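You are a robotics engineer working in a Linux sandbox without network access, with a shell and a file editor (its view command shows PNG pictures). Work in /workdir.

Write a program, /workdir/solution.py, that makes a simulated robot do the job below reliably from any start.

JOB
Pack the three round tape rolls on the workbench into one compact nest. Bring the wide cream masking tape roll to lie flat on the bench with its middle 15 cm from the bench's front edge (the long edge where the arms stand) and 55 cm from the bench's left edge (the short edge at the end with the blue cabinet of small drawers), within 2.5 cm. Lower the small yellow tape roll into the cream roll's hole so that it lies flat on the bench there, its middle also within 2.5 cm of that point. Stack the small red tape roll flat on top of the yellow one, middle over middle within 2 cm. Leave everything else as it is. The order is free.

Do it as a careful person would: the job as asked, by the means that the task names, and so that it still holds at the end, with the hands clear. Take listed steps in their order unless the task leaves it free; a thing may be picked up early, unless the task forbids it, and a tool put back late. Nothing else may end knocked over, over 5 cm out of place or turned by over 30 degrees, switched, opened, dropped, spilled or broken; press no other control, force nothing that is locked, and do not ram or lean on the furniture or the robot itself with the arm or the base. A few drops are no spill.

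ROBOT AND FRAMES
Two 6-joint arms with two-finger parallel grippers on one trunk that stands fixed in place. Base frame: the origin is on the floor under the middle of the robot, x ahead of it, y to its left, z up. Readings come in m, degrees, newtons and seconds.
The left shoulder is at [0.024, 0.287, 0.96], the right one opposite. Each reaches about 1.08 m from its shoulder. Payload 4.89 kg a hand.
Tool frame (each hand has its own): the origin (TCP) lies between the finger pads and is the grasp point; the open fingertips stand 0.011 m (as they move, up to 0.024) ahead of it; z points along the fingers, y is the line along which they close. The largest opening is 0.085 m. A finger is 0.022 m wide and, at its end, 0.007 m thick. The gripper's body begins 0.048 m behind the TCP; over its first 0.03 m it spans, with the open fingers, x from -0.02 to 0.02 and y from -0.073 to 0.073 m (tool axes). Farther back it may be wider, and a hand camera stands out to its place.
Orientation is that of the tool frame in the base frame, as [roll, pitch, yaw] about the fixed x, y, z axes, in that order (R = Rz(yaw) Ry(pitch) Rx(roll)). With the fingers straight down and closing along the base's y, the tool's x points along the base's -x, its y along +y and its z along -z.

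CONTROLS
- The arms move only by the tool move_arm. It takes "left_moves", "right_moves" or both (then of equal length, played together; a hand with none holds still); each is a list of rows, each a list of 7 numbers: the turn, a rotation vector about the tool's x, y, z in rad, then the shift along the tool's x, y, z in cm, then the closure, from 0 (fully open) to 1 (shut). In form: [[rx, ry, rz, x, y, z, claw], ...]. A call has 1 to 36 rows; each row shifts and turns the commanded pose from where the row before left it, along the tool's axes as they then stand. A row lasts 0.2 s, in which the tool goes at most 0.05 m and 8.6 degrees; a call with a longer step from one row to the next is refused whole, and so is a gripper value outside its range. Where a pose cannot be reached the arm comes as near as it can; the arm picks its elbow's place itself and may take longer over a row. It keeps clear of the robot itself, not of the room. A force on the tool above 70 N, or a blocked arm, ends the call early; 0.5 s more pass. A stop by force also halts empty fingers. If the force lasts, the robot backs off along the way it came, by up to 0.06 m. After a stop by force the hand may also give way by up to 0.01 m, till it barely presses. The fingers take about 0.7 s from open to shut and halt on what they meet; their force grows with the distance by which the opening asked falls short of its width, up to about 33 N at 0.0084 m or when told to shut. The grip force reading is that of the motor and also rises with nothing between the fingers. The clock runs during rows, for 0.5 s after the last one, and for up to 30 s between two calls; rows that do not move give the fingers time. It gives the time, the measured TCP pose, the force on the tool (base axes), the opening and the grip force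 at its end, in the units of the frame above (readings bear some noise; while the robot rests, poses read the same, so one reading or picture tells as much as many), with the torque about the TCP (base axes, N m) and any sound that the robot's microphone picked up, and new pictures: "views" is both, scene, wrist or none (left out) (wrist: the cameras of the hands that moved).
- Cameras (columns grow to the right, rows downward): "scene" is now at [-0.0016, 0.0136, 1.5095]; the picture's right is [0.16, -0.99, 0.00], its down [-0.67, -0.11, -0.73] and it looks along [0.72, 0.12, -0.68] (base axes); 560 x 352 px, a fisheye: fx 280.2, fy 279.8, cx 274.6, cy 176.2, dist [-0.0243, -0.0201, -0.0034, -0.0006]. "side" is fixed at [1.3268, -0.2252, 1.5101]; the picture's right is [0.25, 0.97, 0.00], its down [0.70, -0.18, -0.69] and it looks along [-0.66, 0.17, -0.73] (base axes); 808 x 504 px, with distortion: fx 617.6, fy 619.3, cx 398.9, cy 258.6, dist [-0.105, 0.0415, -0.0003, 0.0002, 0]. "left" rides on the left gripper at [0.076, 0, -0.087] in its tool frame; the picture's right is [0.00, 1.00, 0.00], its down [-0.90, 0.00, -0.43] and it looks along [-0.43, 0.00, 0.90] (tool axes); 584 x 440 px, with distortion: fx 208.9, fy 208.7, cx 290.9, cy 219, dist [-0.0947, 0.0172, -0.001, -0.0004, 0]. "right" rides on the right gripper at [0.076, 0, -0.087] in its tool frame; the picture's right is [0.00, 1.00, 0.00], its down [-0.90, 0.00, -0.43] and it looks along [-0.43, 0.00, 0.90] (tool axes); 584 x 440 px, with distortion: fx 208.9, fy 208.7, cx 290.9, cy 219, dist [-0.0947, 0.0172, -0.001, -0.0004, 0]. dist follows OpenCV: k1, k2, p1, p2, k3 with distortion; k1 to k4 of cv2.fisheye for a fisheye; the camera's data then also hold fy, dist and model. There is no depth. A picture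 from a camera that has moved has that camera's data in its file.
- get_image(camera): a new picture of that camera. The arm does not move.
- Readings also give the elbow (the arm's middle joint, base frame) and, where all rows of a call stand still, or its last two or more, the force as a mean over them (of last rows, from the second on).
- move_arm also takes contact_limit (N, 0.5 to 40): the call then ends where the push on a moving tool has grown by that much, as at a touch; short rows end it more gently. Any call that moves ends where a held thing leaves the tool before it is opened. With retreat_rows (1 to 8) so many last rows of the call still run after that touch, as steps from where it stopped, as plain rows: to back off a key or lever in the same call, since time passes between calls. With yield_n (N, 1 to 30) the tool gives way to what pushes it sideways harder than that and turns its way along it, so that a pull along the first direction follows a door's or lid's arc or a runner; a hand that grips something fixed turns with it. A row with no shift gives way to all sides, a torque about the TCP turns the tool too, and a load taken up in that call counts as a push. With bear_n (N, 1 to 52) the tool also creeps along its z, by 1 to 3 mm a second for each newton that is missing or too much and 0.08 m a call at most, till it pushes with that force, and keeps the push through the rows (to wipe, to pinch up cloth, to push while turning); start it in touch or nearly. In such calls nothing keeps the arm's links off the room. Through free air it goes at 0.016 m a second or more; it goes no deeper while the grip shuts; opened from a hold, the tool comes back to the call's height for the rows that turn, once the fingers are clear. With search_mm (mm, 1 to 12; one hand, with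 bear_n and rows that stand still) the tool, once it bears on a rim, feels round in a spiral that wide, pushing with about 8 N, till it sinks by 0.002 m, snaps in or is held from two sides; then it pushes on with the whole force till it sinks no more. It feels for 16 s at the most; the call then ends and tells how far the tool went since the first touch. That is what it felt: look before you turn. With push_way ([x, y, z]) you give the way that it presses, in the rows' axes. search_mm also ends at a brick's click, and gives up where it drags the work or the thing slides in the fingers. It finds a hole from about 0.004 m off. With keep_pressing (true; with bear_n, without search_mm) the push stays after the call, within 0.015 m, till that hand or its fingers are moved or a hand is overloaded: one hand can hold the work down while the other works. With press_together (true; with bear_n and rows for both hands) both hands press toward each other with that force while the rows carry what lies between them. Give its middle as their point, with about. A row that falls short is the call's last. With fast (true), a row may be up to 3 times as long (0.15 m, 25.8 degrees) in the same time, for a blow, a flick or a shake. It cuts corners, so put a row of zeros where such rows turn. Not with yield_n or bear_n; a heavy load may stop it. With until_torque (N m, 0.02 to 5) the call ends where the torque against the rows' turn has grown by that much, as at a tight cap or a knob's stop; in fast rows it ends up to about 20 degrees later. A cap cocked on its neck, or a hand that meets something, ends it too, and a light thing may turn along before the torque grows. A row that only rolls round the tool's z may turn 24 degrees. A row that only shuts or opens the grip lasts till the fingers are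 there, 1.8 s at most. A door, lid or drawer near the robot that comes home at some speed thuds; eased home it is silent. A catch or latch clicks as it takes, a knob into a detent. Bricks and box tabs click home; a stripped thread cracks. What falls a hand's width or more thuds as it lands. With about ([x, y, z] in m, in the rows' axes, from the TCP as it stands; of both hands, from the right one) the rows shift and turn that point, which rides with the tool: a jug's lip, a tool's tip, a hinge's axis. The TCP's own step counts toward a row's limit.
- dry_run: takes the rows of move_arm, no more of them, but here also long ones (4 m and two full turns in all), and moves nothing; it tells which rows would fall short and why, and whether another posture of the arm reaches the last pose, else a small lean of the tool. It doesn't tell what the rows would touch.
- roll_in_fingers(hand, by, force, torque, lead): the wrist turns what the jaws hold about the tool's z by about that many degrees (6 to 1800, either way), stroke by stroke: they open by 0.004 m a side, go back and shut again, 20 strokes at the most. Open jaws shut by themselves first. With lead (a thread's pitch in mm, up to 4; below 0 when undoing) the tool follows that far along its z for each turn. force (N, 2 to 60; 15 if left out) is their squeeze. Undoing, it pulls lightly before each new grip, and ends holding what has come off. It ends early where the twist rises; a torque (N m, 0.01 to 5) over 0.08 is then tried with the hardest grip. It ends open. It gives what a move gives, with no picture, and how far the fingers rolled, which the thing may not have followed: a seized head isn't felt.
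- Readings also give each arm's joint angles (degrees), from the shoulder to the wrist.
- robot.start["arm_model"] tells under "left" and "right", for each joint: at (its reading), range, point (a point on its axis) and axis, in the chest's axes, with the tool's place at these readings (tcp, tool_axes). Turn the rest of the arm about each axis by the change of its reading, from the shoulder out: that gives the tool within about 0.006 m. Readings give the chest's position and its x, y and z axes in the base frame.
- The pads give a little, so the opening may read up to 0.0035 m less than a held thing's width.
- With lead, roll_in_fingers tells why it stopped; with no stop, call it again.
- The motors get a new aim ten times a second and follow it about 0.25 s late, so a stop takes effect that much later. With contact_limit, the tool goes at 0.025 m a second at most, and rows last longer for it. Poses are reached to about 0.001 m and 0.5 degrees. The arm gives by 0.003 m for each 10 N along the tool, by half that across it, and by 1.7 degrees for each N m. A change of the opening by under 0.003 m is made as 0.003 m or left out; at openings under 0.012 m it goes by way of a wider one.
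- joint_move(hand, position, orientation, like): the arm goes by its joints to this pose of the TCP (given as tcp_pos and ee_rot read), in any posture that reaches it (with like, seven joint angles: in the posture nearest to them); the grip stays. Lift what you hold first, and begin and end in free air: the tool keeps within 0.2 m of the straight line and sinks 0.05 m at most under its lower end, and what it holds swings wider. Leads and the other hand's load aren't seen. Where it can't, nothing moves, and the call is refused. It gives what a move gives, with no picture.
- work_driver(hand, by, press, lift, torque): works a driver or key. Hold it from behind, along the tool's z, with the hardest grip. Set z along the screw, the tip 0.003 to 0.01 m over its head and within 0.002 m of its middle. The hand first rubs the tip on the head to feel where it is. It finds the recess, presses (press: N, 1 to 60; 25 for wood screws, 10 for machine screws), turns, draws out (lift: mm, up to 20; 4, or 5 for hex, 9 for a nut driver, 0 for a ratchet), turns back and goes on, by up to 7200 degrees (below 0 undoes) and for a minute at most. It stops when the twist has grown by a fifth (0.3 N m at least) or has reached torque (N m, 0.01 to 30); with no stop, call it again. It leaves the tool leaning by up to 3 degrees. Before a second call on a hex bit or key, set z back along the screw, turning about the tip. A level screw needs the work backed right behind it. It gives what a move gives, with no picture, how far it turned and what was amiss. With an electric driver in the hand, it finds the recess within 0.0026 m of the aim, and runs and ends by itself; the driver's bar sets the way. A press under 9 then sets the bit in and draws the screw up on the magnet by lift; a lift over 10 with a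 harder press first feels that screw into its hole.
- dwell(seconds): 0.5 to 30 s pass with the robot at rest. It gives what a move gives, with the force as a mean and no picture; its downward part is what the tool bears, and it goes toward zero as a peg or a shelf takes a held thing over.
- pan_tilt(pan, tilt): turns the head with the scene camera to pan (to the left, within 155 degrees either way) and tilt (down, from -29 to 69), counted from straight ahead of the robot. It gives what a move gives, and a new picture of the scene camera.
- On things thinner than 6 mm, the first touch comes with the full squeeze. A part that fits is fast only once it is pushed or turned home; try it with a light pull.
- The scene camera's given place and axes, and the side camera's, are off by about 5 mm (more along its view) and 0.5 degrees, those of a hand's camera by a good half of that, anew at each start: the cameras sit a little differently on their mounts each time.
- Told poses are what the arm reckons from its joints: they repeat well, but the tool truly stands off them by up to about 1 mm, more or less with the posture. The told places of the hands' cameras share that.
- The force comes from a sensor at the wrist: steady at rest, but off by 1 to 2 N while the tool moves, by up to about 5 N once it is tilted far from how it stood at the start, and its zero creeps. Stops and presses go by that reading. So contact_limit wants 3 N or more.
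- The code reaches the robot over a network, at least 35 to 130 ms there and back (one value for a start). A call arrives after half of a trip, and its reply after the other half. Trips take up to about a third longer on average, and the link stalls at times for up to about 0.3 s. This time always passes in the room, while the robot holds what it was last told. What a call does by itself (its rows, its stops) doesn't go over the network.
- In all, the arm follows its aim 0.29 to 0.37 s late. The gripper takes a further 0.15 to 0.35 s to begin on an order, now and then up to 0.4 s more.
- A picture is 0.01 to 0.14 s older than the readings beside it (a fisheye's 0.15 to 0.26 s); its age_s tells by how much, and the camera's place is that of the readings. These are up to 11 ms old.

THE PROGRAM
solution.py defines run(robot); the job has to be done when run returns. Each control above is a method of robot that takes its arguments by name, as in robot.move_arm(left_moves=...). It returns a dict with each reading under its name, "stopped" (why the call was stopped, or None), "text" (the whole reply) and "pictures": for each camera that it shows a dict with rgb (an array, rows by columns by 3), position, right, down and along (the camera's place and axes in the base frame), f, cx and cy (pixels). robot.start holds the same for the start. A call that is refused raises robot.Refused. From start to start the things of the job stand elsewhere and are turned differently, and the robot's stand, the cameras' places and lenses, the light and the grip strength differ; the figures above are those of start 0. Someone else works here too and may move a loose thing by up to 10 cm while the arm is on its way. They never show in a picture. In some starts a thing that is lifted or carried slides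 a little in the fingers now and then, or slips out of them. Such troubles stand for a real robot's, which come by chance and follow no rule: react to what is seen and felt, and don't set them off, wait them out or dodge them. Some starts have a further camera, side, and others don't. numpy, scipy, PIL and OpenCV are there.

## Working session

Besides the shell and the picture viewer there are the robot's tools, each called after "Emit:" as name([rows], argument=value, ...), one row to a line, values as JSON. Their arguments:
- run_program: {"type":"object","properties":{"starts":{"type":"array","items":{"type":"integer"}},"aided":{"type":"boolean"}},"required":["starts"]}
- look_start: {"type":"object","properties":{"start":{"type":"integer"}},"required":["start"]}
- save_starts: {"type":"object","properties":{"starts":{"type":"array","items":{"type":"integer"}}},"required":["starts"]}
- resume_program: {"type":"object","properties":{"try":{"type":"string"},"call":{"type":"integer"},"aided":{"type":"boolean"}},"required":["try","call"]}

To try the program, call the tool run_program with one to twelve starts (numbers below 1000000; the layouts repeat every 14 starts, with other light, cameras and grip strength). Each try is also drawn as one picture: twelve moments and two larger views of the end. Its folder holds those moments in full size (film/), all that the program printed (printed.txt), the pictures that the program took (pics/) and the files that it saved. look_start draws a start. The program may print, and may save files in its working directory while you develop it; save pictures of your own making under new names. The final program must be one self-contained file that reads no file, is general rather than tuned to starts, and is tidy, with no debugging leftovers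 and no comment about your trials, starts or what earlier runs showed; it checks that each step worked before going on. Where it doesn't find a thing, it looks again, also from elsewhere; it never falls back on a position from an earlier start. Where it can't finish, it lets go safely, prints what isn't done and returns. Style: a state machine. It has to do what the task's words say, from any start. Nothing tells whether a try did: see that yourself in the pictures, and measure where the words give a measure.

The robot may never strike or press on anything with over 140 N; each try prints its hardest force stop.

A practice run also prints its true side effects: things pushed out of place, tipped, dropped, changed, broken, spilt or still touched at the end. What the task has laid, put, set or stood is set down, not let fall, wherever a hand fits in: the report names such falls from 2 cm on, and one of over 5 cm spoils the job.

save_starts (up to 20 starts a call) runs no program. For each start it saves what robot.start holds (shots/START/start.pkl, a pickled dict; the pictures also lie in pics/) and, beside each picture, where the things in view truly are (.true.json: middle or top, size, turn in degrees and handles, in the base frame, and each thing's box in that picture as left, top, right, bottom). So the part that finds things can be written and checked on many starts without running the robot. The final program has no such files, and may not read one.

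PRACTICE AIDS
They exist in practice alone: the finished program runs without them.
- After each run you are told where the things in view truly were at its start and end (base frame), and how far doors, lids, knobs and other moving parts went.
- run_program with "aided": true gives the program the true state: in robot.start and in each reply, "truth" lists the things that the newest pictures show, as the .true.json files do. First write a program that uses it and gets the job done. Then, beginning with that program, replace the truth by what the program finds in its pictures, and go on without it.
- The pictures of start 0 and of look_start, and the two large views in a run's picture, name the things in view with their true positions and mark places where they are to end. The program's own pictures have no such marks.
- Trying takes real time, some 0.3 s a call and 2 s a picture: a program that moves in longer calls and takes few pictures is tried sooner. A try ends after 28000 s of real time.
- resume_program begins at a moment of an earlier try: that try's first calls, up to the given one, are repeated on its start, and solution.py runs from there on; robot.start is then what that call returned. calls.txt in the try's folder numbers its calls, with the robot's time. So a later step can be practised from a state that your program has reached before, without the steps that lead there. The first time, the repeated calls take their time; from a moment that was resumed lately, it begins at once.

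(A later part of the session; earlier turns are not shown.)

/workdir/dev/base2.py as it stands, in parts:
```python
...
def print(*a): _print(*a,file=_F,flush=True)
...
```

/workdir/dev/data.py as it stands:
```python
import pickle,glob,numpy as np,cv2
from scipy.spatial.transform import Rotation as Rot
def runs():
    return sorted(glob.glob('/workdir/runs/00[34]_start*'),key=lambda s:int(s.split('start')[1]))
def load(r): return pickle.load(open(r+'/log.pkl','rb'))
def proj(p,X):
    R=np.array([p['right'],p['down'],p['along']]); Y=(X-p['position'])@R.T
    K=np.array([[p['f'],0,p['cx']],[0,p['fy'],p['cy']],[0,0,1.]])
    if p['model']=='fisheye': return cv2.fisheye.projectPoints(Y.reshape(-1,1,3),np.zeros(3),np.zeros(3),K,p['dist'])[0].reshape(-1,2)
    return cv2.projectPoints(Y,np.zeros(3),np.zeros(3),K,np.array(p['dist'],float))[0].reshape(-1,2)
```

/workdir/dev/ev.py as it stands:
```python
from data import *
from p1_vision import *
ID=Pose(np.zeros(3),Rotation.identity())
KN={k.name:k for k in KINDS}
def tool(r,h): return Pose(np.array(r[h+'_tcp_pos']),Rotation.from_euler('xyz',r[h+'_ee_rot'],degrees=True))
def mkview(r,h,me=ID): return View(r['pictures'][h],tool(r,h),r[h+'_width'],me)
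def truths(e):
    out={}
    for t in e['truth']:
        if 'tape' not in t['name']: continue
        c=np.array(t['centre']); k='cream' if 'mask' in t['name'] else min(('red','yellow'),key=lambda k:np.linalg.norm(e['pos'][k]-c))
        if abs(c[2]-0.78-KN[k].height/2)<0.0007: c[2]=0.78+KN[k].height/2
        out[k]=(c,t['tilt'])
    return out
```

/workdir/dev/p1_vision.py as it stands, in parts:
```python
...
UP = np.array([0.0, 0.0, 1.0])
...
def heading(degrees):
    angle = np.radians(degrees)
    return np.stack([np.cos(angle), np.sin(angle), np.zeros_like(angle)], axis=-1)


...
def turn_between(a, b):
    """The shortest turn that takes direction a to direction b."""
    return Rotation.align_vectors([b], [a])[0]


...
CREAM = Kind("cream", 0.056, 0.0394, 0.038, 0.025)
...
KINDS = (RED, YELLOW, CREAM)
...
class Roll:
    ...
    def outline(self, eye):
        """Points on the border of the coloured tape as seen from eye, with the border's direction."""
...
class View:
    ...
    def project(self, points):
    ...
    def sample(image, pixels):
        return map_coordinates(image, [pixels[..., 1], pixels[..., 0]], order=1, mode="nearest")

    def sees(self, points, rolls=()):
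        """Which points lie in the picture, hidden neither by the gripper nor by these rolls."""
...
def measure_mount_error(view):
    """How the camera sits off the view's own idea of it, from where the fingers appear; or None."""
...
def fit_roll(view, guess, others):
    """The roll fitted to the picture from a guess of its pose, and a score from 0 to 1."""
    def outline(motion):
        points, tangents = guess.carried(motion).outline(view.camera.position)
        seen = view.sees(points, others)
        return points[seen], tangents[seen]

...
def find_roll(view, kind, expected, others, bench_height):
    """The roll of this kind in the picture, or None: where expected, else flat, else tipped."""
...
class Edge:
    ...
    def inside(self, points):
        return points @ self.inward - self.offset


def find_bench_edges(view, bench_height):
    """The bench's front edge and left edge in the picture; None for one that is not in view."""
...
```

```bash
cd /workdir/dev; cat > ev_find.py <<'E'
from ev import *
import time,sys,collections
stat=collections.defaultdict(list); t0=time.time(); n=0
for r in runs():
    L=load(r); me={}
    for h in('left','right'):
        me[h]=measure_mount_error(mkview(L[2]['r'],h))
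    strip=[t for t in L[0]['truth'] if t['name'].startswith('workb')][0]['top']
    for i,e in enumerate(L):
        for h in('left','right'):
            if h not in e['r']['pictures']: continue
            v=mkview(e['r'],h,me[h]); T=truths(e); found={}; n+=1
            if e['tag'] in('survey','corner','end','start') and h=='left':
                f,l=find_bench_edges(v,0.78)
                g=np.array([strip[0]+0.02,strip[1]+0.3,0.78])
                stat['edge',e['tag']].append((None if f is None else round((f.inside(g)-0.15)*1e3),None if l is None else round((l.inside(g)-0.55)*1e3)))
            for k in KINDS:
                roll=find_roll(v,k,None,list(found.values()),0.78)
                tr=Roll(k,T[k.name][0],UP) if k.name in T else Roll(k,e['pos'][k.name],UP)
                X,_=tr.outline(v.camera.position); vis=v.sees(X,[Roll(KN[o],c,UP) for o,(c,t) in T.items() if o!=k.name]).mean()
                rng=np.linalg.norm(tr.centre-v.camera.position)
                if roll is None:
                    if vis>0.5 and rng<0.45 and k.name in T: print('miss',r[-7:],i,e['tag'],h,k.name,round(vis,2),round(rng,2))
                    continue
                found[k]=roll; err=(roll.centre-tr.centre)*1e3
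                if np.linalg.norm(err)>max(5,rng*25) and rng<0.45 or np.linalg.norm(err)>40: print('off',r[-7:],i,e['tag'],h,k.name,err.round(1),round(roll.tilt),round(v.score,2),round(vis,2),round(rng,2))
                held=e['tag'] in('lifted','carried','gripped','shift') and np.linalg.norm(tr.centre-v.tool.position)<0.056
                stat[k.name,'held' if held else 'near' if rng<0.24 else 'mid' if rng<0.4 else 'far'].append([*err,roll.tilt,v.score])
for k,v in sorted(stat.items()):
    if k[0]=='edge': print(k,v); continue
    v=np.array(v); print(k,len(v),'med',np.median(v,0).round(2),'p95',np.percentile(abs(v[:,:4]),95,axis=0).round(1),'score p5',np.percentile(v[:,4],5).round(2))
print((time.time()-t0)/n)
E
python3 ev_find.py > o.txt; wc -l o.txt; grep -c miss o.txt; head -40 o.txt; tail -17 o.txt
```

```text
164 o.txt
0
off _start0 3 corner left yellow [178.5 344.8  12.6] 13 0.75 0.0 0.76
off _start0 5 low left cream [-5.1 -9.  33.9] 57 0.87 0.12 0.19
off _start0 9 gripped left cream [-3.1  0.6  4.3] 4 0.73 0.38 0.14
off _start0 10 lifted left cream [-2.9  0.1  5.1] 6 0.77 0.36 0.14
off _start0 20 up right cream [-157.9 -105.1    5.6] 89 0.65 0.0 0.31
off _start0 22 low left cream [ 119.3 -236.5    8.4] 39 0.66 0.0 0.32
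off _start0 23 gripped left cream [-152.8 -170.1   17.9] 80 0.65 0.0 0.31
off _start0 27 released left yellow [-2.7  0.4  9.4] 16 0.84 0.41 0.14
off _start0 31 low right cream [ 160.6 -728.7    2.6] 30 0.67 0.0 0.54
off _start0 33 lifted right cream [ 165.3 -741.5   -0. ] 31 0.66 0.0 0.54
off _start0 34 carried right cream [ -7.6 -16.7   7.8] 1 1.0 0.3 0.29
off _start0 39 low left cream [ 128.5 -298.1   12.5] 32 1.0 0.0 0.4
off _start0 40 gripped left cream [ 120.9 -327.6   16.7] 31 1.0 0.0 0.4
off _start0 42 carried left yellow [-4.6  4.3  6.8] 3 0.79 0.79 0.29
off _start1 2 survey left cream [-16.9 781.1  -9.9] 50 0.66 1.0 0.62
off _start1 6 gripped left cream [-2.1 -1.4  4.4] 3 0.8 0.39 0.14
off _start1 8 carried left cream [-2.5 -1.3  4.4] 3 0.86 0.39 0.14
off _start1 24 released left yellow [-4.5 -1.3 15.2] 22 0.84 0.27 0.13
off _start1 31 carried right cream [-4.1 -9.1  4.7] 1 1.0 0.36 0.33
off _start1 34 hover left yellow [ 3.5 11.2  7.7] 12 0.91 0.3 0.31
off _start1 38 carried left yellow [-11.2   1.6  20.6] 52 0.71 0.36 0.17
off _start1 40 up left red [-2.4  1.1  4.6] 3 0.85 1.0 0.18
off _start1 41 check left red [-2.9 -0.4  5. ] 3 0.88 1.0 0.19
off _start1 42 end left cream [-3.740e+01  5.512e+02 -4.000e-01] 35 0.66 0.0 0.41
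off _start2 2 survey left cream [-186.2  212.2   16.1] 88 0.66 0.57 0.62
off _start2 6 gripped left cream [ 7.5 -1.6 -6.1] 4 0.85 0.39 0.14
off _start2 7 lifted left cream [ 9.2 -1.6 -8.1] 5 0.82 0.38 0.14
off _start2 8 carried left cream [ 6.3 -1.  -4.8] 3 0.85 0.37 0.14
off _start2 9 released left cream [ 5.1 -1.4 -2.9] 3 0.8 0.41 0.14
off _start2 11 hover right cream [ -1.1 -11.5   4.6] 1 0.98 0.41 0.39
off _start2 24 released left yellow [-4.  -0.4 15.6] 22 0.76 0.41 0.13
off _start2 28 low right red [  3.5 -22.7   0.1] 0 0.97 0.72 0.17
off _start2 30 hover right yellow [146.  -57.1  -8.9] 47 0.71 0.0 0.47
off _start2 33 lifted right yellow [118.1 -44.7  16.4] 41 0.67 0.0 0.46
off _start2 39 low left yellow [16.2 17.7  1.9] 64 0.82 0.28 0.24
off _start2 41 lifted left yellow [ 9.4 11.2  7.7] 67 0.77 0.35 0.25
off _start2 41 lifted left cream [ 5.6  4.3 -5.3] 1 0.95 0.38 0.25
off _start2 44 up left red [-1.8  1.4  4.6] 3 0.88 1.0 0.18
off _start3 2 survey left cream [  4.6 758.8  -5.2] 49 0.66 1.0 0.6
off _start3 3 corner left yellow [125.2 314.4   5.9] 48 0.78 0.0 0.71
('cream', 'far') 55 med [ 0.7   0.89 -0.83  1.24  1.  ] p95 [198.5 809.7  10.7  49.6] score p5 0.66
('cream', 'held') 52 med [-1.68 -0.58  2.66  2.71  0.84] p95 [6.1 1.7 5.3 5.7] score p5 0.72
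('cream', 'mid') 60 med [-1.75 -5.98  3.01  1.13  1.  ] p95 [156.9 474.8  13.9  87.3] score p5 0.65
('cream', 'near') 124 med [-0.16 -0.5   0.83  1.7   0.91] p95 [4.  2.  3.8 5.3] score p5 0.73
('edge', 'corner') [(-6, 0), (-5, 0), (-8, 0), (-4, 0), (-8, -2), (-5, -2), (-7, 0), (-4, -3), (-4, -2), (-4, -2), (-6, 0)]
('edge', 'end') [(8, -3), (11, -3), (-2, -1), (4, -3), (3, -3), (4, -2), (3, -1), (-2, -5), (-1, -6), (3, -6), (3, -3)]
('edge', 'start') [(None, None), (9, None), (-5, None), (None, None), (9, None), (13, None), (10, None), (-1, None), (-4, None), (None, None), (7, None)]
('edge', 'survey') [(3, 0), (4, 1), (-6, 0), (-1, -2), (-4, -2), (-1, -2), (-2, 0), (-4, -2), (-4, -3), (-1, -2), (-1, 1)]
('red', 'far') 10 med [ 5.    0.45 -7.03  2.58  1.  ] p95 [10.4  4.2 11.4  4.5] score p5 1.0
('red', 'held') 65 med [-0.18 -0.08  0.66  0.89  0.91] p95 [0.8 0.8 1.6 2.1] score p5 0.82
('red', 'mid') 32 med [ 1.06 -1.48 -1.38  0.87  1.  ] p95 [4.6 3.1 6.6 1.8] score p5 0.93
('red', 'near') 129 med [-0.12 -0.24  0.07  0.4   0.97] p95 [2.4 1.5 4.7 3.2] score p5 0.82
('yellow', 'far') 27 med [ 5.68  4.5  -3.75  5.37  0.94] p95 [144.6 364.9  23.   46.5] score p5 0.66
('yellow', 'held') 76 med [-0.26 -0.21  0.4   0.86  0.95] p95 [1.6 1.2 2.2 2.7] score p5 0.89
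('yellow', 'mid') 22 med [ 2.6   1.59  7.25 29.27  0.82] p95 [123.2  52.4  47.9  66.8] score p5 0.73
('yellow', 'near') 148 med [-0.08 -0.18  0.    0.64  0.97] p95 [ 3.9  1.9 11.2 21.3] score p5 0.78
0.3513818500998491
```

```bash
cd /workdir/dev; cat > ev_cream.py <<'E'
from ev import *
import p1_vision as V, collections
data=[]
for r in runs():
    L=load(r); me=measure_mount_error(mkview(L[2]['r'],'left'))
    for e in L:
        if 'left' not in e['r']['pictures'] or e['tag'] not in('hover','low','up','check','lifted','carried'): continue
        T=truths(e)
        if 'cream' not in T: continue
        v=mkview(e['r'],'left',me); tr=Roll(CREAM,T['cream'][0],UP); oth=[Roll(KN[o],c,UP) for o,(c,t) in T.items() if o!='cream']
        if np.linalg.norm(tr.centre-v.camera.position)>0.22 or v.sees(tr.outline(v.camera.position)[0],oth).mean()<0.3: continue
        data.append((v,tr,oth,T['cream'][0][2]>0.8))
def mk(full):
    def outline(self,eye):
        kind=self.kind; face=self.axis; spokes=turn_between(UP,face).apply(heading(np.arange(0,360,5.0))); tg=np.cross(face,spokes); lift=face*kind.height/2
        wall=spokes@(eye-self.centre)>kind.outer; sharp=~wall|full
        return np.vstack([(self.centre+spokes*kind.outer+lift)[sharp],self.centre+spokes*kind.core+lift]),np.vstack([tg[sharp],-tg])
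    return outline
def maps(v,mode):
    R,G,B=(cv2.GaussianBlur(v.picture['rgb'].astype(np.float32),(0,0),0.8)+8).transpose(2,0,1)
    w=v.wood>0; k=np.median((B/R)[w]); p=(B-R*k)/(B+15)/0.2; b=np.minimum(B,R)/np.median(B[w])/1.4
    if mode=='a': return np.clip(p,0,1.2)*(p<2.2)
    if mode=='b': return np.clip(p,0,1.2)*(p<2.2)*b
    if mode=='c': return np.clip(p,0,1.2)*(p<2.2)*b*b
    if mode=='d': return np.clip(p,0,1.2)*(p<2.2)*0.5+np.log(b)
    if mode=='e': return np.clip(p,0,1.2)*(p<2.2)*0.5+2*np.log(b)
    if mode=='f': return np.clip(p,0.3,0.9)*(p<2.2)*b*1.5
for mode,full,core in (('a',False,.0394),('b',False,.0394),('b',True,.0394),('c',True,.0394),('d',True,.0394),('d',True,.0388),('e',True,.0385),('e',True,.038),('f',True,.0394)):
    Roll.outline=mk(full); K=replace(CREAM,core=core); out=collections.defaultdict(list)
    for v,tr,oth,held in data:
        v.likeness[K]=maps(v,mode); roll,s=fit_roll(v,Roll(K,tr.centre+[0.003,-0.002,0.002],UP),oth)
        out[held].append([np.linalg.norm((roll.centre-tr.centre)[:2])*1e3,(roll.centre-tr.centre)[2]*1e3,roll.tilt,s])
    print(mode,full,core,*[f"| {len(o)} med {np.median(o,0).round(2)} p95 {np.percentile(np.abs(o)[:,:3],95,axis=0).round(1)} s5 {np.percentile(np.array(o)[:,3],5):.2f}" for h,o in sorted(out.items())])
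E
python3 ev_cream.py
python3 - <<'E'
from ev import *
from PIL import Image
ims=[]
for r in runs()[1:9:2]:
    L=load(r); me=measure_mount_error(mkview(L[2]['r'],'left')); e=L[3]; v=mkview(e['r'],'left',me)
    strip=[t for t in L[0]['truth'] if t['name'].startswith('workb')][0]['top']; fx=strip[0]-0.13; ly=strip[1]+0.85
    xs=np.arange(-0.03,0.06,0.001); ys=np.arange(-0.6,0.06,0.001)
    G=np.stack(np.meshgrid(fx+xs,ly+ys,[0.78],indexing='ij'),-1)[:,:,0]; px=v.project(G.reshape(-1,3))
    im=np.stack([v.sample(v.picture['rgb'][...,c].astype(float),px) for c in range(3)],-1).reshape(len(xs),len(ys),3)
    w=v.sample(v.wood,px).reshape(len(xs),len(ys))>0.5; im[w&~np.roll(w,1,0)]=[0,0,255]
    im[30,::6]=[255,0,0]; im[::6,600]=[255,0,0]; ims.append(im)
Image.fromarray(np.vstack(ims).astype(np.uint8)).resize((1320,720),Image.NEAREST).save('../pics/a.png')
E
```

```text
a False 0.0394 | 99 med [1.07 0.75 1.61 0.9 ] p95 [2.3 2.6 3.5] s5 0.76 | 22 med [2.9  3.67 3.11 0.81] p95 [6.5 5.3 4.8] s5 0.69
b False 0.0394 | 99 med [1.66 1.98 0.65 0.99] p95 [2.6 3.  2.1] s5 0.96 | 22 med [3.21 4.18 3.54 0.69] p95 [4.3 5.9 5.6] s5 0.65
b True 0.0394 | 99 med [1.6  1.99 0.6  0.98] p95 [2.6 3.  1.4] s5 0.93 | 22 med [2.28 1.8  2.37 0.55] p95 [ 6.4 10.6  8.8] s5 0.47
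c True 0.0394 | 99 med [1.56 2.14 0.58 0.99] p95 [2.6 3.  1.5] s5 0.91 | 22 med [2.48 1.22 3.01 0.52] p95 [ 8.1 13.   9.6] s5 0.46
d True 0.0394 | 99 med [ 1.13 -1.86  1.06  0.89] p95 [2.  2.8 1.9] s5 0.76 | 22 med [ 1.76 -0.2   3.62  0.51] p95 [ 7.5 10.  10.4] s5 0.42
d True 0.0388 | 99 med [ 0.91 -0.99  0.9   0.92] p95 [1.6 2.  1.7] s5 0.84 | 22 med [ 2.31 -0.13  5.69  0.54] p95 [ 9.2 12.4 12.5] s5 0.42
e True 0.0385 | 99 med [ 0.86 -0.75  0.81  0.94] p95 [1.6 1.8 1.5] s5 0.88 | 22 med [ 1.82 -1.77  4.22  0.54] p95 [ 9.6 12.5 10.2] s5 0.38
e True 0.038 | 99 med [ 0.81 -0.02  0.78  0.94] p95 [1.5 1.  1.4] s5 0.88 | 22 med [ 1.93 -1.94  5.44  0.51] p95 [ 9.8 15.8 12.4] s5 0.35
f True 0.0394 | 99 med [1.38 1.53 0.56 0.96] p95 [2.6 2.5 1.3] s5 0.87 | 22 med [1.78 0.69 1.63 0.66] p95 [3.4 5.4 5.5] s5 0.51
```

View /workdir/pics/a.png

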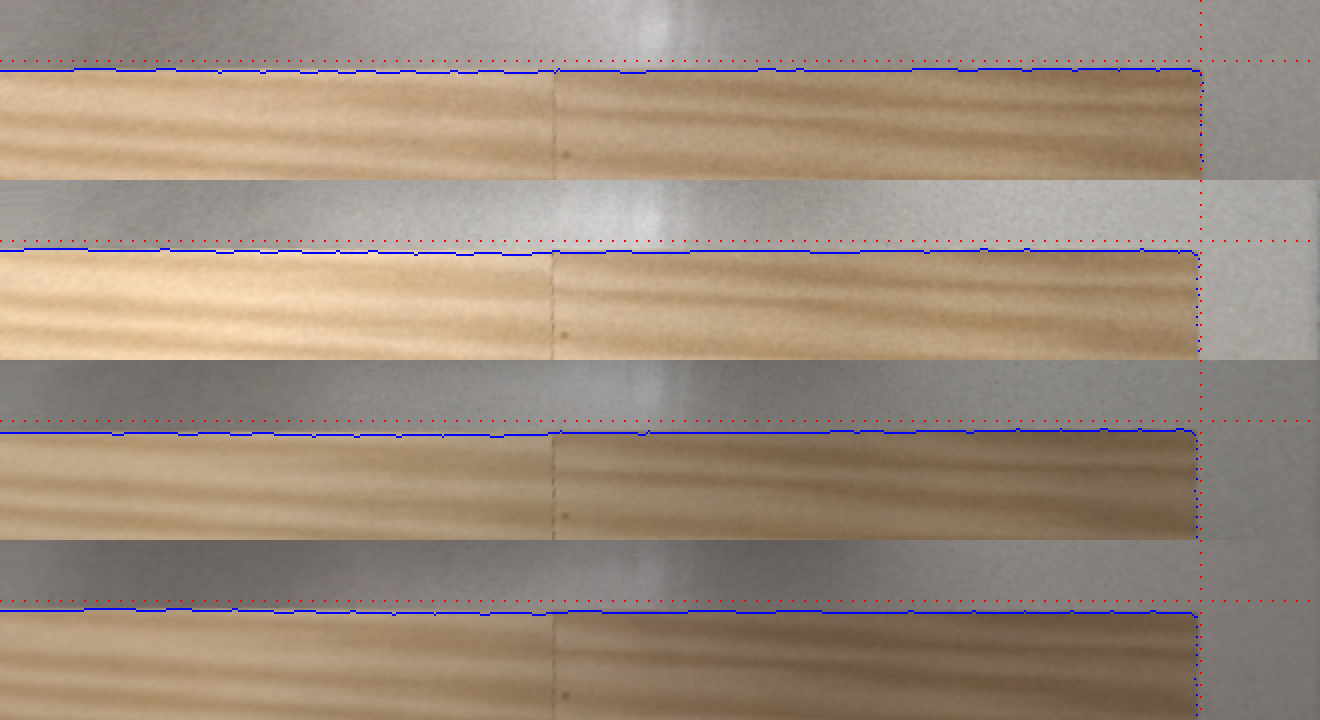

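```bash
cd /workdir; ls; ls dev; cat dev/p1_vision.py
```

```text
dev
pics
runs
shots
show_starts.py
solution.py
start0
base.py
base2.py
bundle.pkl
bundle.py
cal.py
col.py
data.py
e1.py
e2.py
e3.py
ev.py
ev_cream.py
ev_find.py
mont.py
o.txt
p1_vision.py
vis0.py
"""Nest three tape rolls on the workbench: cream at the goal, yellow in its hole, red on yellow.

The hand cameras find the bench's corner and the rolls. One roll is moved at a time, and what to
do next is always decided from new pictures. A roll that the hand at the goal cannot take is first
set down on a free spot that both hands reach. Units are metres and degrees, in the base frame.
"""
from dataclasses import dataclass, replace

import cv2
import numpy as np
from scipy.ndimage import map_coordinates
from scipy.spatial.transform import Rotation

UP = np.array([0.0, 0.0, 1.0])

# The job.
FROM_FRONT_EDGE = 0.15
FROM_LEFT_EDGE = 0.55
USUAL_BENCH_HEIGHT = 0.78       # a first guess; the program measures the height

# The gripper.
MAX_OPENING = 0.085
FINGER_HALF_WIDTH = 0.011
FINGER_END_THICKNESS = 0.007
FINGER_THICKNESS = 0.011
FINGER_LENGTH = 0.035


# ---------------------------------------------------------------------------------------------
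# Geometry
# ---------------------------------------------------------------------------------------------

def unit(vectors):
    return vectors / np.linalg.norm(vectors, axis=-1, keepdims=True)


def apart(a, b):
    """Horizontal distance."""
    return np.linalg.norm((np.asarray(a) - b)[..., :2], axis=-1)


def heading(degrees):
    angle = np.radians(degrees)
    return np.stack([np.cos(angle), np.sin(angle), np.zeros_like(angle)], axis=-1)


def angle_between(a, b):
    return np.degrees(np.arctan2(np.linalg.norm(np.cross(a, b)), a @ b))


def turn_between(a, b):
    """The shortest turn that takes direction a to direction b."""
    return Rotation.align_vectors([b], [a])[0]


def fingertip_reach(opening):
    """How far the fingertips stand ahead of the TCP: they swing on an arc as they close."""
    return np.sqrt(0.0572 ** 2 - (opening / 2 - 0.006) ** 2) - 0.0329


@dataclass(frozen=True)
class Pose:
    position: np.ndarray
    rotation: Rotation

    def to_base(self, points):
        return self.rotation.apply(points) + self.position

    def to_local(self, points):
        return self.rotation.apply(points - self.position, inverse=True)

    def axis(self, index):
        return self.rotation.as_matrix()[:, index]

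    def moved(self, shift):
        return Pose(self.position + shift, self.rotation)

    def then(self, local):
        return Pose(self.to_base(local.position), self.rotation * local.rotation)

    def inverse(self):
        return Pose(self.to_local(np.zeros(3)), self.rotation.inv())


@dataclass(frozen=True)
class Kind:
    """A tape roll's radii (outside, outside of the cardboard core, hole) and its height."""
    name: str
    outer: float
    core: float
    hole: float
    height: float


CREAM = Kind("cream", 0.056, 0.0394, 0.038, 0.025)
YELLOW = Kind("yellow", 0.031, 0.0204, 0.0175, 0.019)
RED = Kind("red", 0.031, 0.0204, 0.0175, 0.019)
KINDS = (RED, YELLOW, CREAM)


@dataclass(frozen=True)
class Roll:
    kind: Kind
    centre: np.ndarray
    axis: np.ndarray

    @property
    def tilt(self):
        return angle_between(self.axis * np.copysign(1, self.axis[2]), UP)

    @property
    def half_span(self):
        tilt = np.radians(self.tilt)
        return self.kind.height / 2 * np.cos(tilt) + self.kind.outer * np.sin(tilt)

    @property
    def bottom(self):
        return self.centre[2] - self.half_span

    @property
    def top(self):
        return self.centre[2] + self.half_span

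    def carried(self, motion):
        return Roll(self.kind, motion.to_base(self.centre), motion.rotation.apply(self.axis))

    def distance(self, points):
        """From each point to the roll's material; negative inside it."""
        offsets = points - self.centre
        along = offsets @ self.axis
        radius = np.linalg.norm(offsets - along[..., None] * self.axis, axis=-1)
        across = np.maximum(radius - self.kind.outer, self.kind.hole - radius)
        along = np.abs(along) - self.kind.height / 2
        outside = np.hypot(np.maximum(across, 0), np.maximum(along, 0))
        return outside + np.minimum(np.maximum(across, along), 0)

    def outline(self, eye):
        """Points on the border of the coloured tape as seen from eye, with the border's direction."""
        kind = self.kind
        face = self.axis * np.copysign(1, self.axis @ (eye - self.centre))
        spokes = turn_between(UP, face).apply(heading(np.arange(0, 360, 5.0)))
        tangents = np.cross(face, spokes)
        lift = face * kind.height / 2
        wall_seen = spokes @ (eye - self.centre) > kind.outer
        rim = self.centre + spokes * kind.outer + np.where(wall_seen[:, None], -lift, lift)
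        # The cream roll's wall blends into the wood, so its foot gives no border.
        sharp = ~wall_seen if kind is CREAM else np.ones(len(rim), bool)
        return (np.vstack([rim[sharp], self.centre + spokes * kind.core + lift]),
                np.vstack([tangents[sharp], -tangents]))


# ---------------------------------------------------------------------------------------------
# Vision
# ---------------------------------------------------------------------------------------------

class View:
    """A hand camera's picture, with maps of how much each pixel looks like wood or like a roll."""

    def __init__(self, picture, tool, opening, mount_error):
        self.picture, self.tool, self.opening = picture, tool, opening
        axes = np.column_stack([picture["right"], picture["down"], picture["along"]])
        told = Pose(np.array(picture["position"], float), Rotation.from_matrix(axes))
        self.camera = told.then(mount_error)

        rgb = cv2.GaussianBlur(picture["rgb"].astype(np.float32), (0, 0), 0.8) + 8
        red, green, blue = rgb.transpose(2, 0, 1)
        reddish, yellowish = np.log(red / green), np.log(green / blue)
        warmth = reddish + yellowish
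        warm = (green > 50) & (np.abs(reddish - 0.15) < 0.2) & (np.abs(yellowish - 0.22) < 0.25)
        if not warm.any():
            warm[:] = True
        wood = warm & (np.abs(warmth - np.percentile(warmth[warm], 75, method="nearest")) < 0.1)
        # Colours are taken relative to the wood, which cancels the light's and the camera's cast.
        wood_red, wood_yellow = np.median(reddish[wood]), np.median(yellowish[wood])
        pale = (blue - red * np.exp(-wood_red - wood_yellow)) / (blue + 15) / 0.2
        self.likeness = {
            RED: np.clip((red - green * np.exp(wood_red)) / (red + 15) / 0.6, 0, 1.2),
            YELLOW: np.clip((green - blue * np.exp(wood_yellow)) / (green + 15) / 0.6, 0, 1.2),
            CREAM: np.clip(pale, 0, 1.2) * (pale < 2.2),
        }
        self.darkness = -red / np.median(red[wood])
        warmer = cv2.GaussianBlur(warmth, (0, 0), 1.2) - wood_red - wood_yellow
        self.wood = ((warmer > -0.14) & (warmer < 0.3) & (np.abs(reddish - wood_red) < 0.15)
                     & (green > 0.25 * np.median(green[wood]))).astype(np.float32)

    def project(self, points):
        x, y, depth = self.camera.to_local(points).T
        depth = np.maximum(depth, 1e-3)
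        x, y = x / depth, y / depth
        lens = self.picture
        k1, k2, p1, p2, k3 = lens["dist"]
        r2 = x * x + y * y
        scale = 1 + r2 * (k1 + r2 * (k2 + r2 * k3))
        column = lens["cx"] + lens["f"] * (x * scale + 2 * p1 * x * y + p2 * (r2 + 2 * x * x))
        row = lens["cy"] + lens["fy"] * (y * scale + 2 * p2 * x * y + p1 * (r2 + 2 * y * y))
        return np.column_stack([column, row])

    @staticmethod
    def sample(image, pixels):
        return map_coordinates(image, [pixels[..., 1], pixels[..., 0]], order=1, mode="nearest")

    def sees(self, points, rolls=()):
        """Which points lie in the picture, hidden neither by the gripper nor by these rolls."""
        pixels = self.project(points)
        seen = np.all((pixels > 3) & (pixels < np.array(self.wood.shape[::-1]) - 4), axis=1)

        eye = self.tool.to_local(self.camera.position)
        rays = self.tool.to_local(points) - eye
        tip, pad, margin = fingertip_reach(self.opening), self.opening / 2, 0.002
        for x in (FINGER_HALF_WIDTH + margin, 0, -FINGER_HALF_WIDTH):
            share = (x - eye[0]) / np.minimum(rays[:, 0], -1e-6)
            y, z = np.abs(eye[1] + share * rays[:, 1]), eye[2] + share * rays[:, 2]
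            finger = (y > pad - margin) & (y < pad + FINGER_THICKNESS + margin) & (z < tip + margin)
            links = (y < 0.085) & (z < tip - FINGER_LENGTH + margin)
            seen &= ~((share < 1) & (finger | links))

        if rolls:
            to_eye = unit(self.camera.position - points)
            ways = points[:, None] + to_eye[:, None] * np.arange(0.005, 0.09, 0.004)[:, None]
            for roll in rolls:
                seen &= roll.distance(ways).min(axis=1) > 0.001
        return seen

    def edges(self, image, points, tangents, span):
        """Across an outline, within span pixels: where the image falls most, and by how much."""
        pixels = self.project(points)
        along = unit(self.project(points + 1e-4 * tangents) - pixels)
        outward = np.column_stack([-along[:, 1], along[:, 0]])
        steps = np.arange(-span - 1.5, span + 1.6, 0.5)
        profiles = self.sample(image, pixels[:, None] + outward[:, None] * steps[:, None])
        falls = profiles[:, :-6] - profiles[:, 6:]
        best = np.clip(falls.argmax(axis=1), 1, falls.shape[1] - 2)
        before, peak, after = (falls[np.arange(len(best)), best + i] for i in (-1, 0, 1))
        fraction = np.clip((before - after) / np.minimum(before - 2 * peak + after, -1e-6), -2, 2)
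        return pixels, outward, steps[best + 3] + fraction / 4, peak

    def align(self, image, outline, pivot, shift_spread, turn_spread, spans):
        """The rigid motion that lays an outline on the image's edges, and the share that fits.

        outline(motion) gives the visible points and tangents of the moved model. The spreads say
        how far the model is expected to be off, in metres and in degrees about the pivot.
        """
        spreads = np.array([shift_spread] * 3 + [np.radians(turn_spread)] * 3 + [0.3])
        state = np.zeros(7)     # shift, turn, and how many pixels the blur fattens the shape

        def motion():
            turn = Rotation.from_rotvec(state[3:6])
            return Pose(pivot + state[:3] - turn.apply(pivot), turn)

        for span in spans:
            points, tangents = outline(motion())
            if len(points) < 30:
                return motion(), 0.0
            pixels, outward, offsets, contrast = self.edges(image, points, tangents, span)
            slopes = np.column_stack([((self.project(points + step) - pixels) * outward).sum(axis=1)
                                      for step in 1e-4 * np.eye(3)]) / 1e-4
            jacobian = np.column_stack([slopes, np.cross(points - pivot - state[:3], slopes),
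                                        np.ones(len(points))])
            misses = offsets - state[6]
            step = np.zeros(7)
            for _ in range(3):
                left = misses - jacobian @ step
                weights = (contrast > 0.2) / (1 + (5 * left / span) ** 2) / (0.3 * span) ** 2
                weighted = jacobian.T * weights
                step = np.linalg.solve(weighted @ jacobian + np.diag(spreads ** -2.0),
                                       weighted @ misses - state / spreads ** 2)
            state += step
        fitting = (contrast > 0.2) & (np.abs(misses - jacobian @ step) < 1.0)
        return motion(), fitting.mean()


def finger_outline(tool, opening):
    """The straight edges of both fingers that the hand camera sees against the background."""
    pad, tip, half = opening / 2, fingertip_reach(opening), FINGER_HALF_WIDTH
    edges = np.array(FINGER_EDGES)
    points, tangents = [], []
    for side in (1, -1):
        for start, end in (edges + [0, pad, tip]) * [1, side, 1]:
            points.append(np.linspace(start, end, 10))
            tangents.append(np.tile(unit(end - start) * side, (10, 1)))
    return tool.to_base(np.vstack(points)), tool.rotation.apply(np.vstack(tangents))


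FINGER_EDGES = [[[0.0085, 0.0055, 0], [0.0085, 0.002, 0]],
                [[0.006, 0.0002, 0], [-0.006, 0.0002, 0]],
                [[-0.011, 0.0002, -0.004], [-0.011, 0.0002, -0.022]]]


def measure_mount_error(view):
    """How the camera sits off the view's own idea of it, from where the fingers appear; or None."""
    points, tangents = finger_outline(view.tool, view.opening)
    motion, share = view.align(
        view.darkness, lambda moved: (moved.to_base(points), moved.rotation.apply(tangents)),
        view.camera.position, 0.004, 0.4, (14, 9, 6, 4, 2.5, 2.5))
    if share < 0.7:
        return None
    return view.camera.inverse().then(motion.inverse()).then(view.camera)


def fit_roll(view, guess, others):
    """The roll fitted to the picture from a guess of its pose, and a score from 0 to 1."""
    def outline(motion):
        points, tangents = guess.carried(motion).outline(view.camera.position)
        seen = view.sees(points, others)
        return points[seen], tangents[seen]

    image = view.likeness[guess.kind]
    scale = view.picture["f"] / np.linalg.norm(guess.centre - view.camera.position)
    spans = [max(2.5, round(scale * span)) for span in (0.012, 0.009, 0.006, 0.004, 0.002, 0, 0)]
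    motion, share = view.align(image, outline, guess.centre, 0.03, 20, spans)
    return guess.carried(motion), share


def top_view_grid(middle, half_size, cell):
    steps = np.arange(-half_size, half_size, cell)
    return np.stack(np.meshgrid(steps, steps, [0.0], indexing="ij"), axis=-1)[:, :, 0] + middle


def roll_guesses(view, kind, bench_height):
    """Flat rolls at the places where the picture, seen from above, shows most of a coloured ring."""
    cell = 0.004
    grid = top_view_grid([*view.tool.position[:2], bench_height + kind.height], 0.42, cell)
    points = grid.reshape(-1, 3)
    colour = view.sample(view.likeness[kind], view.project(points)) * view.sees(points)
    colour = np.minimum(colour, 1).reshape(grid.shape[:2]).astype(np.float32)
    size = int(kind.outer / cell) + 5
    radius = np.hypot(*np.mgrid[-size:size + 1, -size:size + 1]) * cell
    ring = (radius > kind.core) & (radius < kind.outer)
    hole = radius < 0.8 * kind.core
    around = (radius > kind.outer + cell) & (radius < size * cell)
    template = ring / ring.sum() - 0.4 * hole / hole.sum() - 0.6 * around / around.sum()
    response = cv2.filter2D(colour, -1, template.astype(np.float32))
    for _ in range(3):
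        peak = np.unravel_index(response.argmax(), response.shape)
        if response[peak] < 0.15:
            return
        yield Roll(kind, grid[peak] - UP * kind.height / 2, UP)
        response[apart(grid, grid[peak]) < 1.2 * kind.outer] = 0


def find_roll(view, kind, expected, others, bench_height):
    """The roll of this kind in the picture, or None: where expected, else flat, else tipped."""
    def guesses():
        if expected is not None:
            yield expected
        flat = list(roll_guesses(view, kind, bench_height))
        yield from flat
        for tilt in (30, 60, 88):
            for guess in flat[:2]:
                rise = unit(view.camera.position - guess.centre) * 0.012
                for way in heading(np.arange(0, 360, 45.0)):
                    axis = Rotation.from_rotvec(way * np.radians(tilt)).apply(UP)
                    yield Roll(kind, guess.centre + rise, axis)

    best, best_score = None, 0.65
    for guess in guesses():
        roll, score = fit_roll(view, guess, others)
        if 0.4 < score < 0.9:
            roll, score = fit_roll(view, roll, others)
        if score > best_score and -0.05 < roll.bottom - bench_height < 0.12:
            best, best_score = replace(roll, axis=roll.axis * np.copysign(1, roll.axis[2])), score
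        if best_score > 0.85:
            break
    view.score = best_score
    return best


@dataclass(frozen=True)
class Edge:
    """A straight edge of the bench: the points p with p @ inward == offset."""
    inward: np.ndarray
    offset: float

    def inside(self, points):
        return points @ self.inward - self.offset


def find_bench_edges(view, bench_height):
    """The bench's front edge and left edge in the picture; None for one that is not in view."""
    cell = 0.003
    grid = top_view_grid([*view.tool.position[:2], bench_height], 0.42, cell)
    points = grid.reshape(-1, 3)
    seen = view.sees(points).reshape(grid.shape[:2])
    wood = seen & (view.sample(view.wood, view.project(points)) > 0.5).reshape(seen.shape)
    wood = cv2.morphologyEx(wood.astype(np.uint8), cv2.MORPH_CLOSE, np.ones((5, 5)))
    wood = cv2.morphologyEx(wood, cv2.MORPH_OPEN, np.ones((5, 5)))
    count, labels, sizes, _ = cv2.connectedComponentsWithStats(wood)
    if count < 2:
        return None, None
    top = labels == 1 + sizes[1:, cv2.CC_STAT_AREA].argmax()
    open_view = cv2.erode(seen.astype(np.uint8), np.ones((7, 7)), borderValue=0) > 0

    def straight_border(border, directions):
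        border = border[:, None] if border.ndim == 1 else border
        best, most = None, 0.1 / cell
        for inward in directions:
            offsets = border @ inward
            near = np.abs(offsets[:, None] - offsets) < cell
            if near.size and near.sum(axis=1).max() > most:
                most = near.sum(axis=1).max()
                best = border[np.abs(offsets - offsets[near.sum(axis=1).argmax()]) < 2 * cell], inward
        return best

    columns = np.flatnonzero(top.any(axis=0))
    nearest = top.argmax(axis=0)[columns], columns
    found = straight_border(grid[nearest][open_view[nearest]], heading(np.arange(-25, 25.1, 0.5)))
    if found is None:
        return None, None
    border = found[0]
    slope = np.polyfit(border[:, 1], border[:, 0], 1)[0]
    inward = unit(np.array([1, -slope, 0]))
    front = Edge(inward, np.median(border @ inward) - cell / 2)

    rows = np.flatnonzero(top.any(axis=1))
    leftmost = rows, top.shape[1] - 1 - top[:, ::-1].argmax(axis=1)[rows]
    border = grid[leftmost][open_view[leftmost]]
    rightward = np.cross(inward, UP)
    found = straight_border(border[front.inside(border) < 0.25], [rightward])
    if found is None:
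        return front, None
    return front, Edge(rightward, np.median(found[0] @ rightward) - cell / 2)
```

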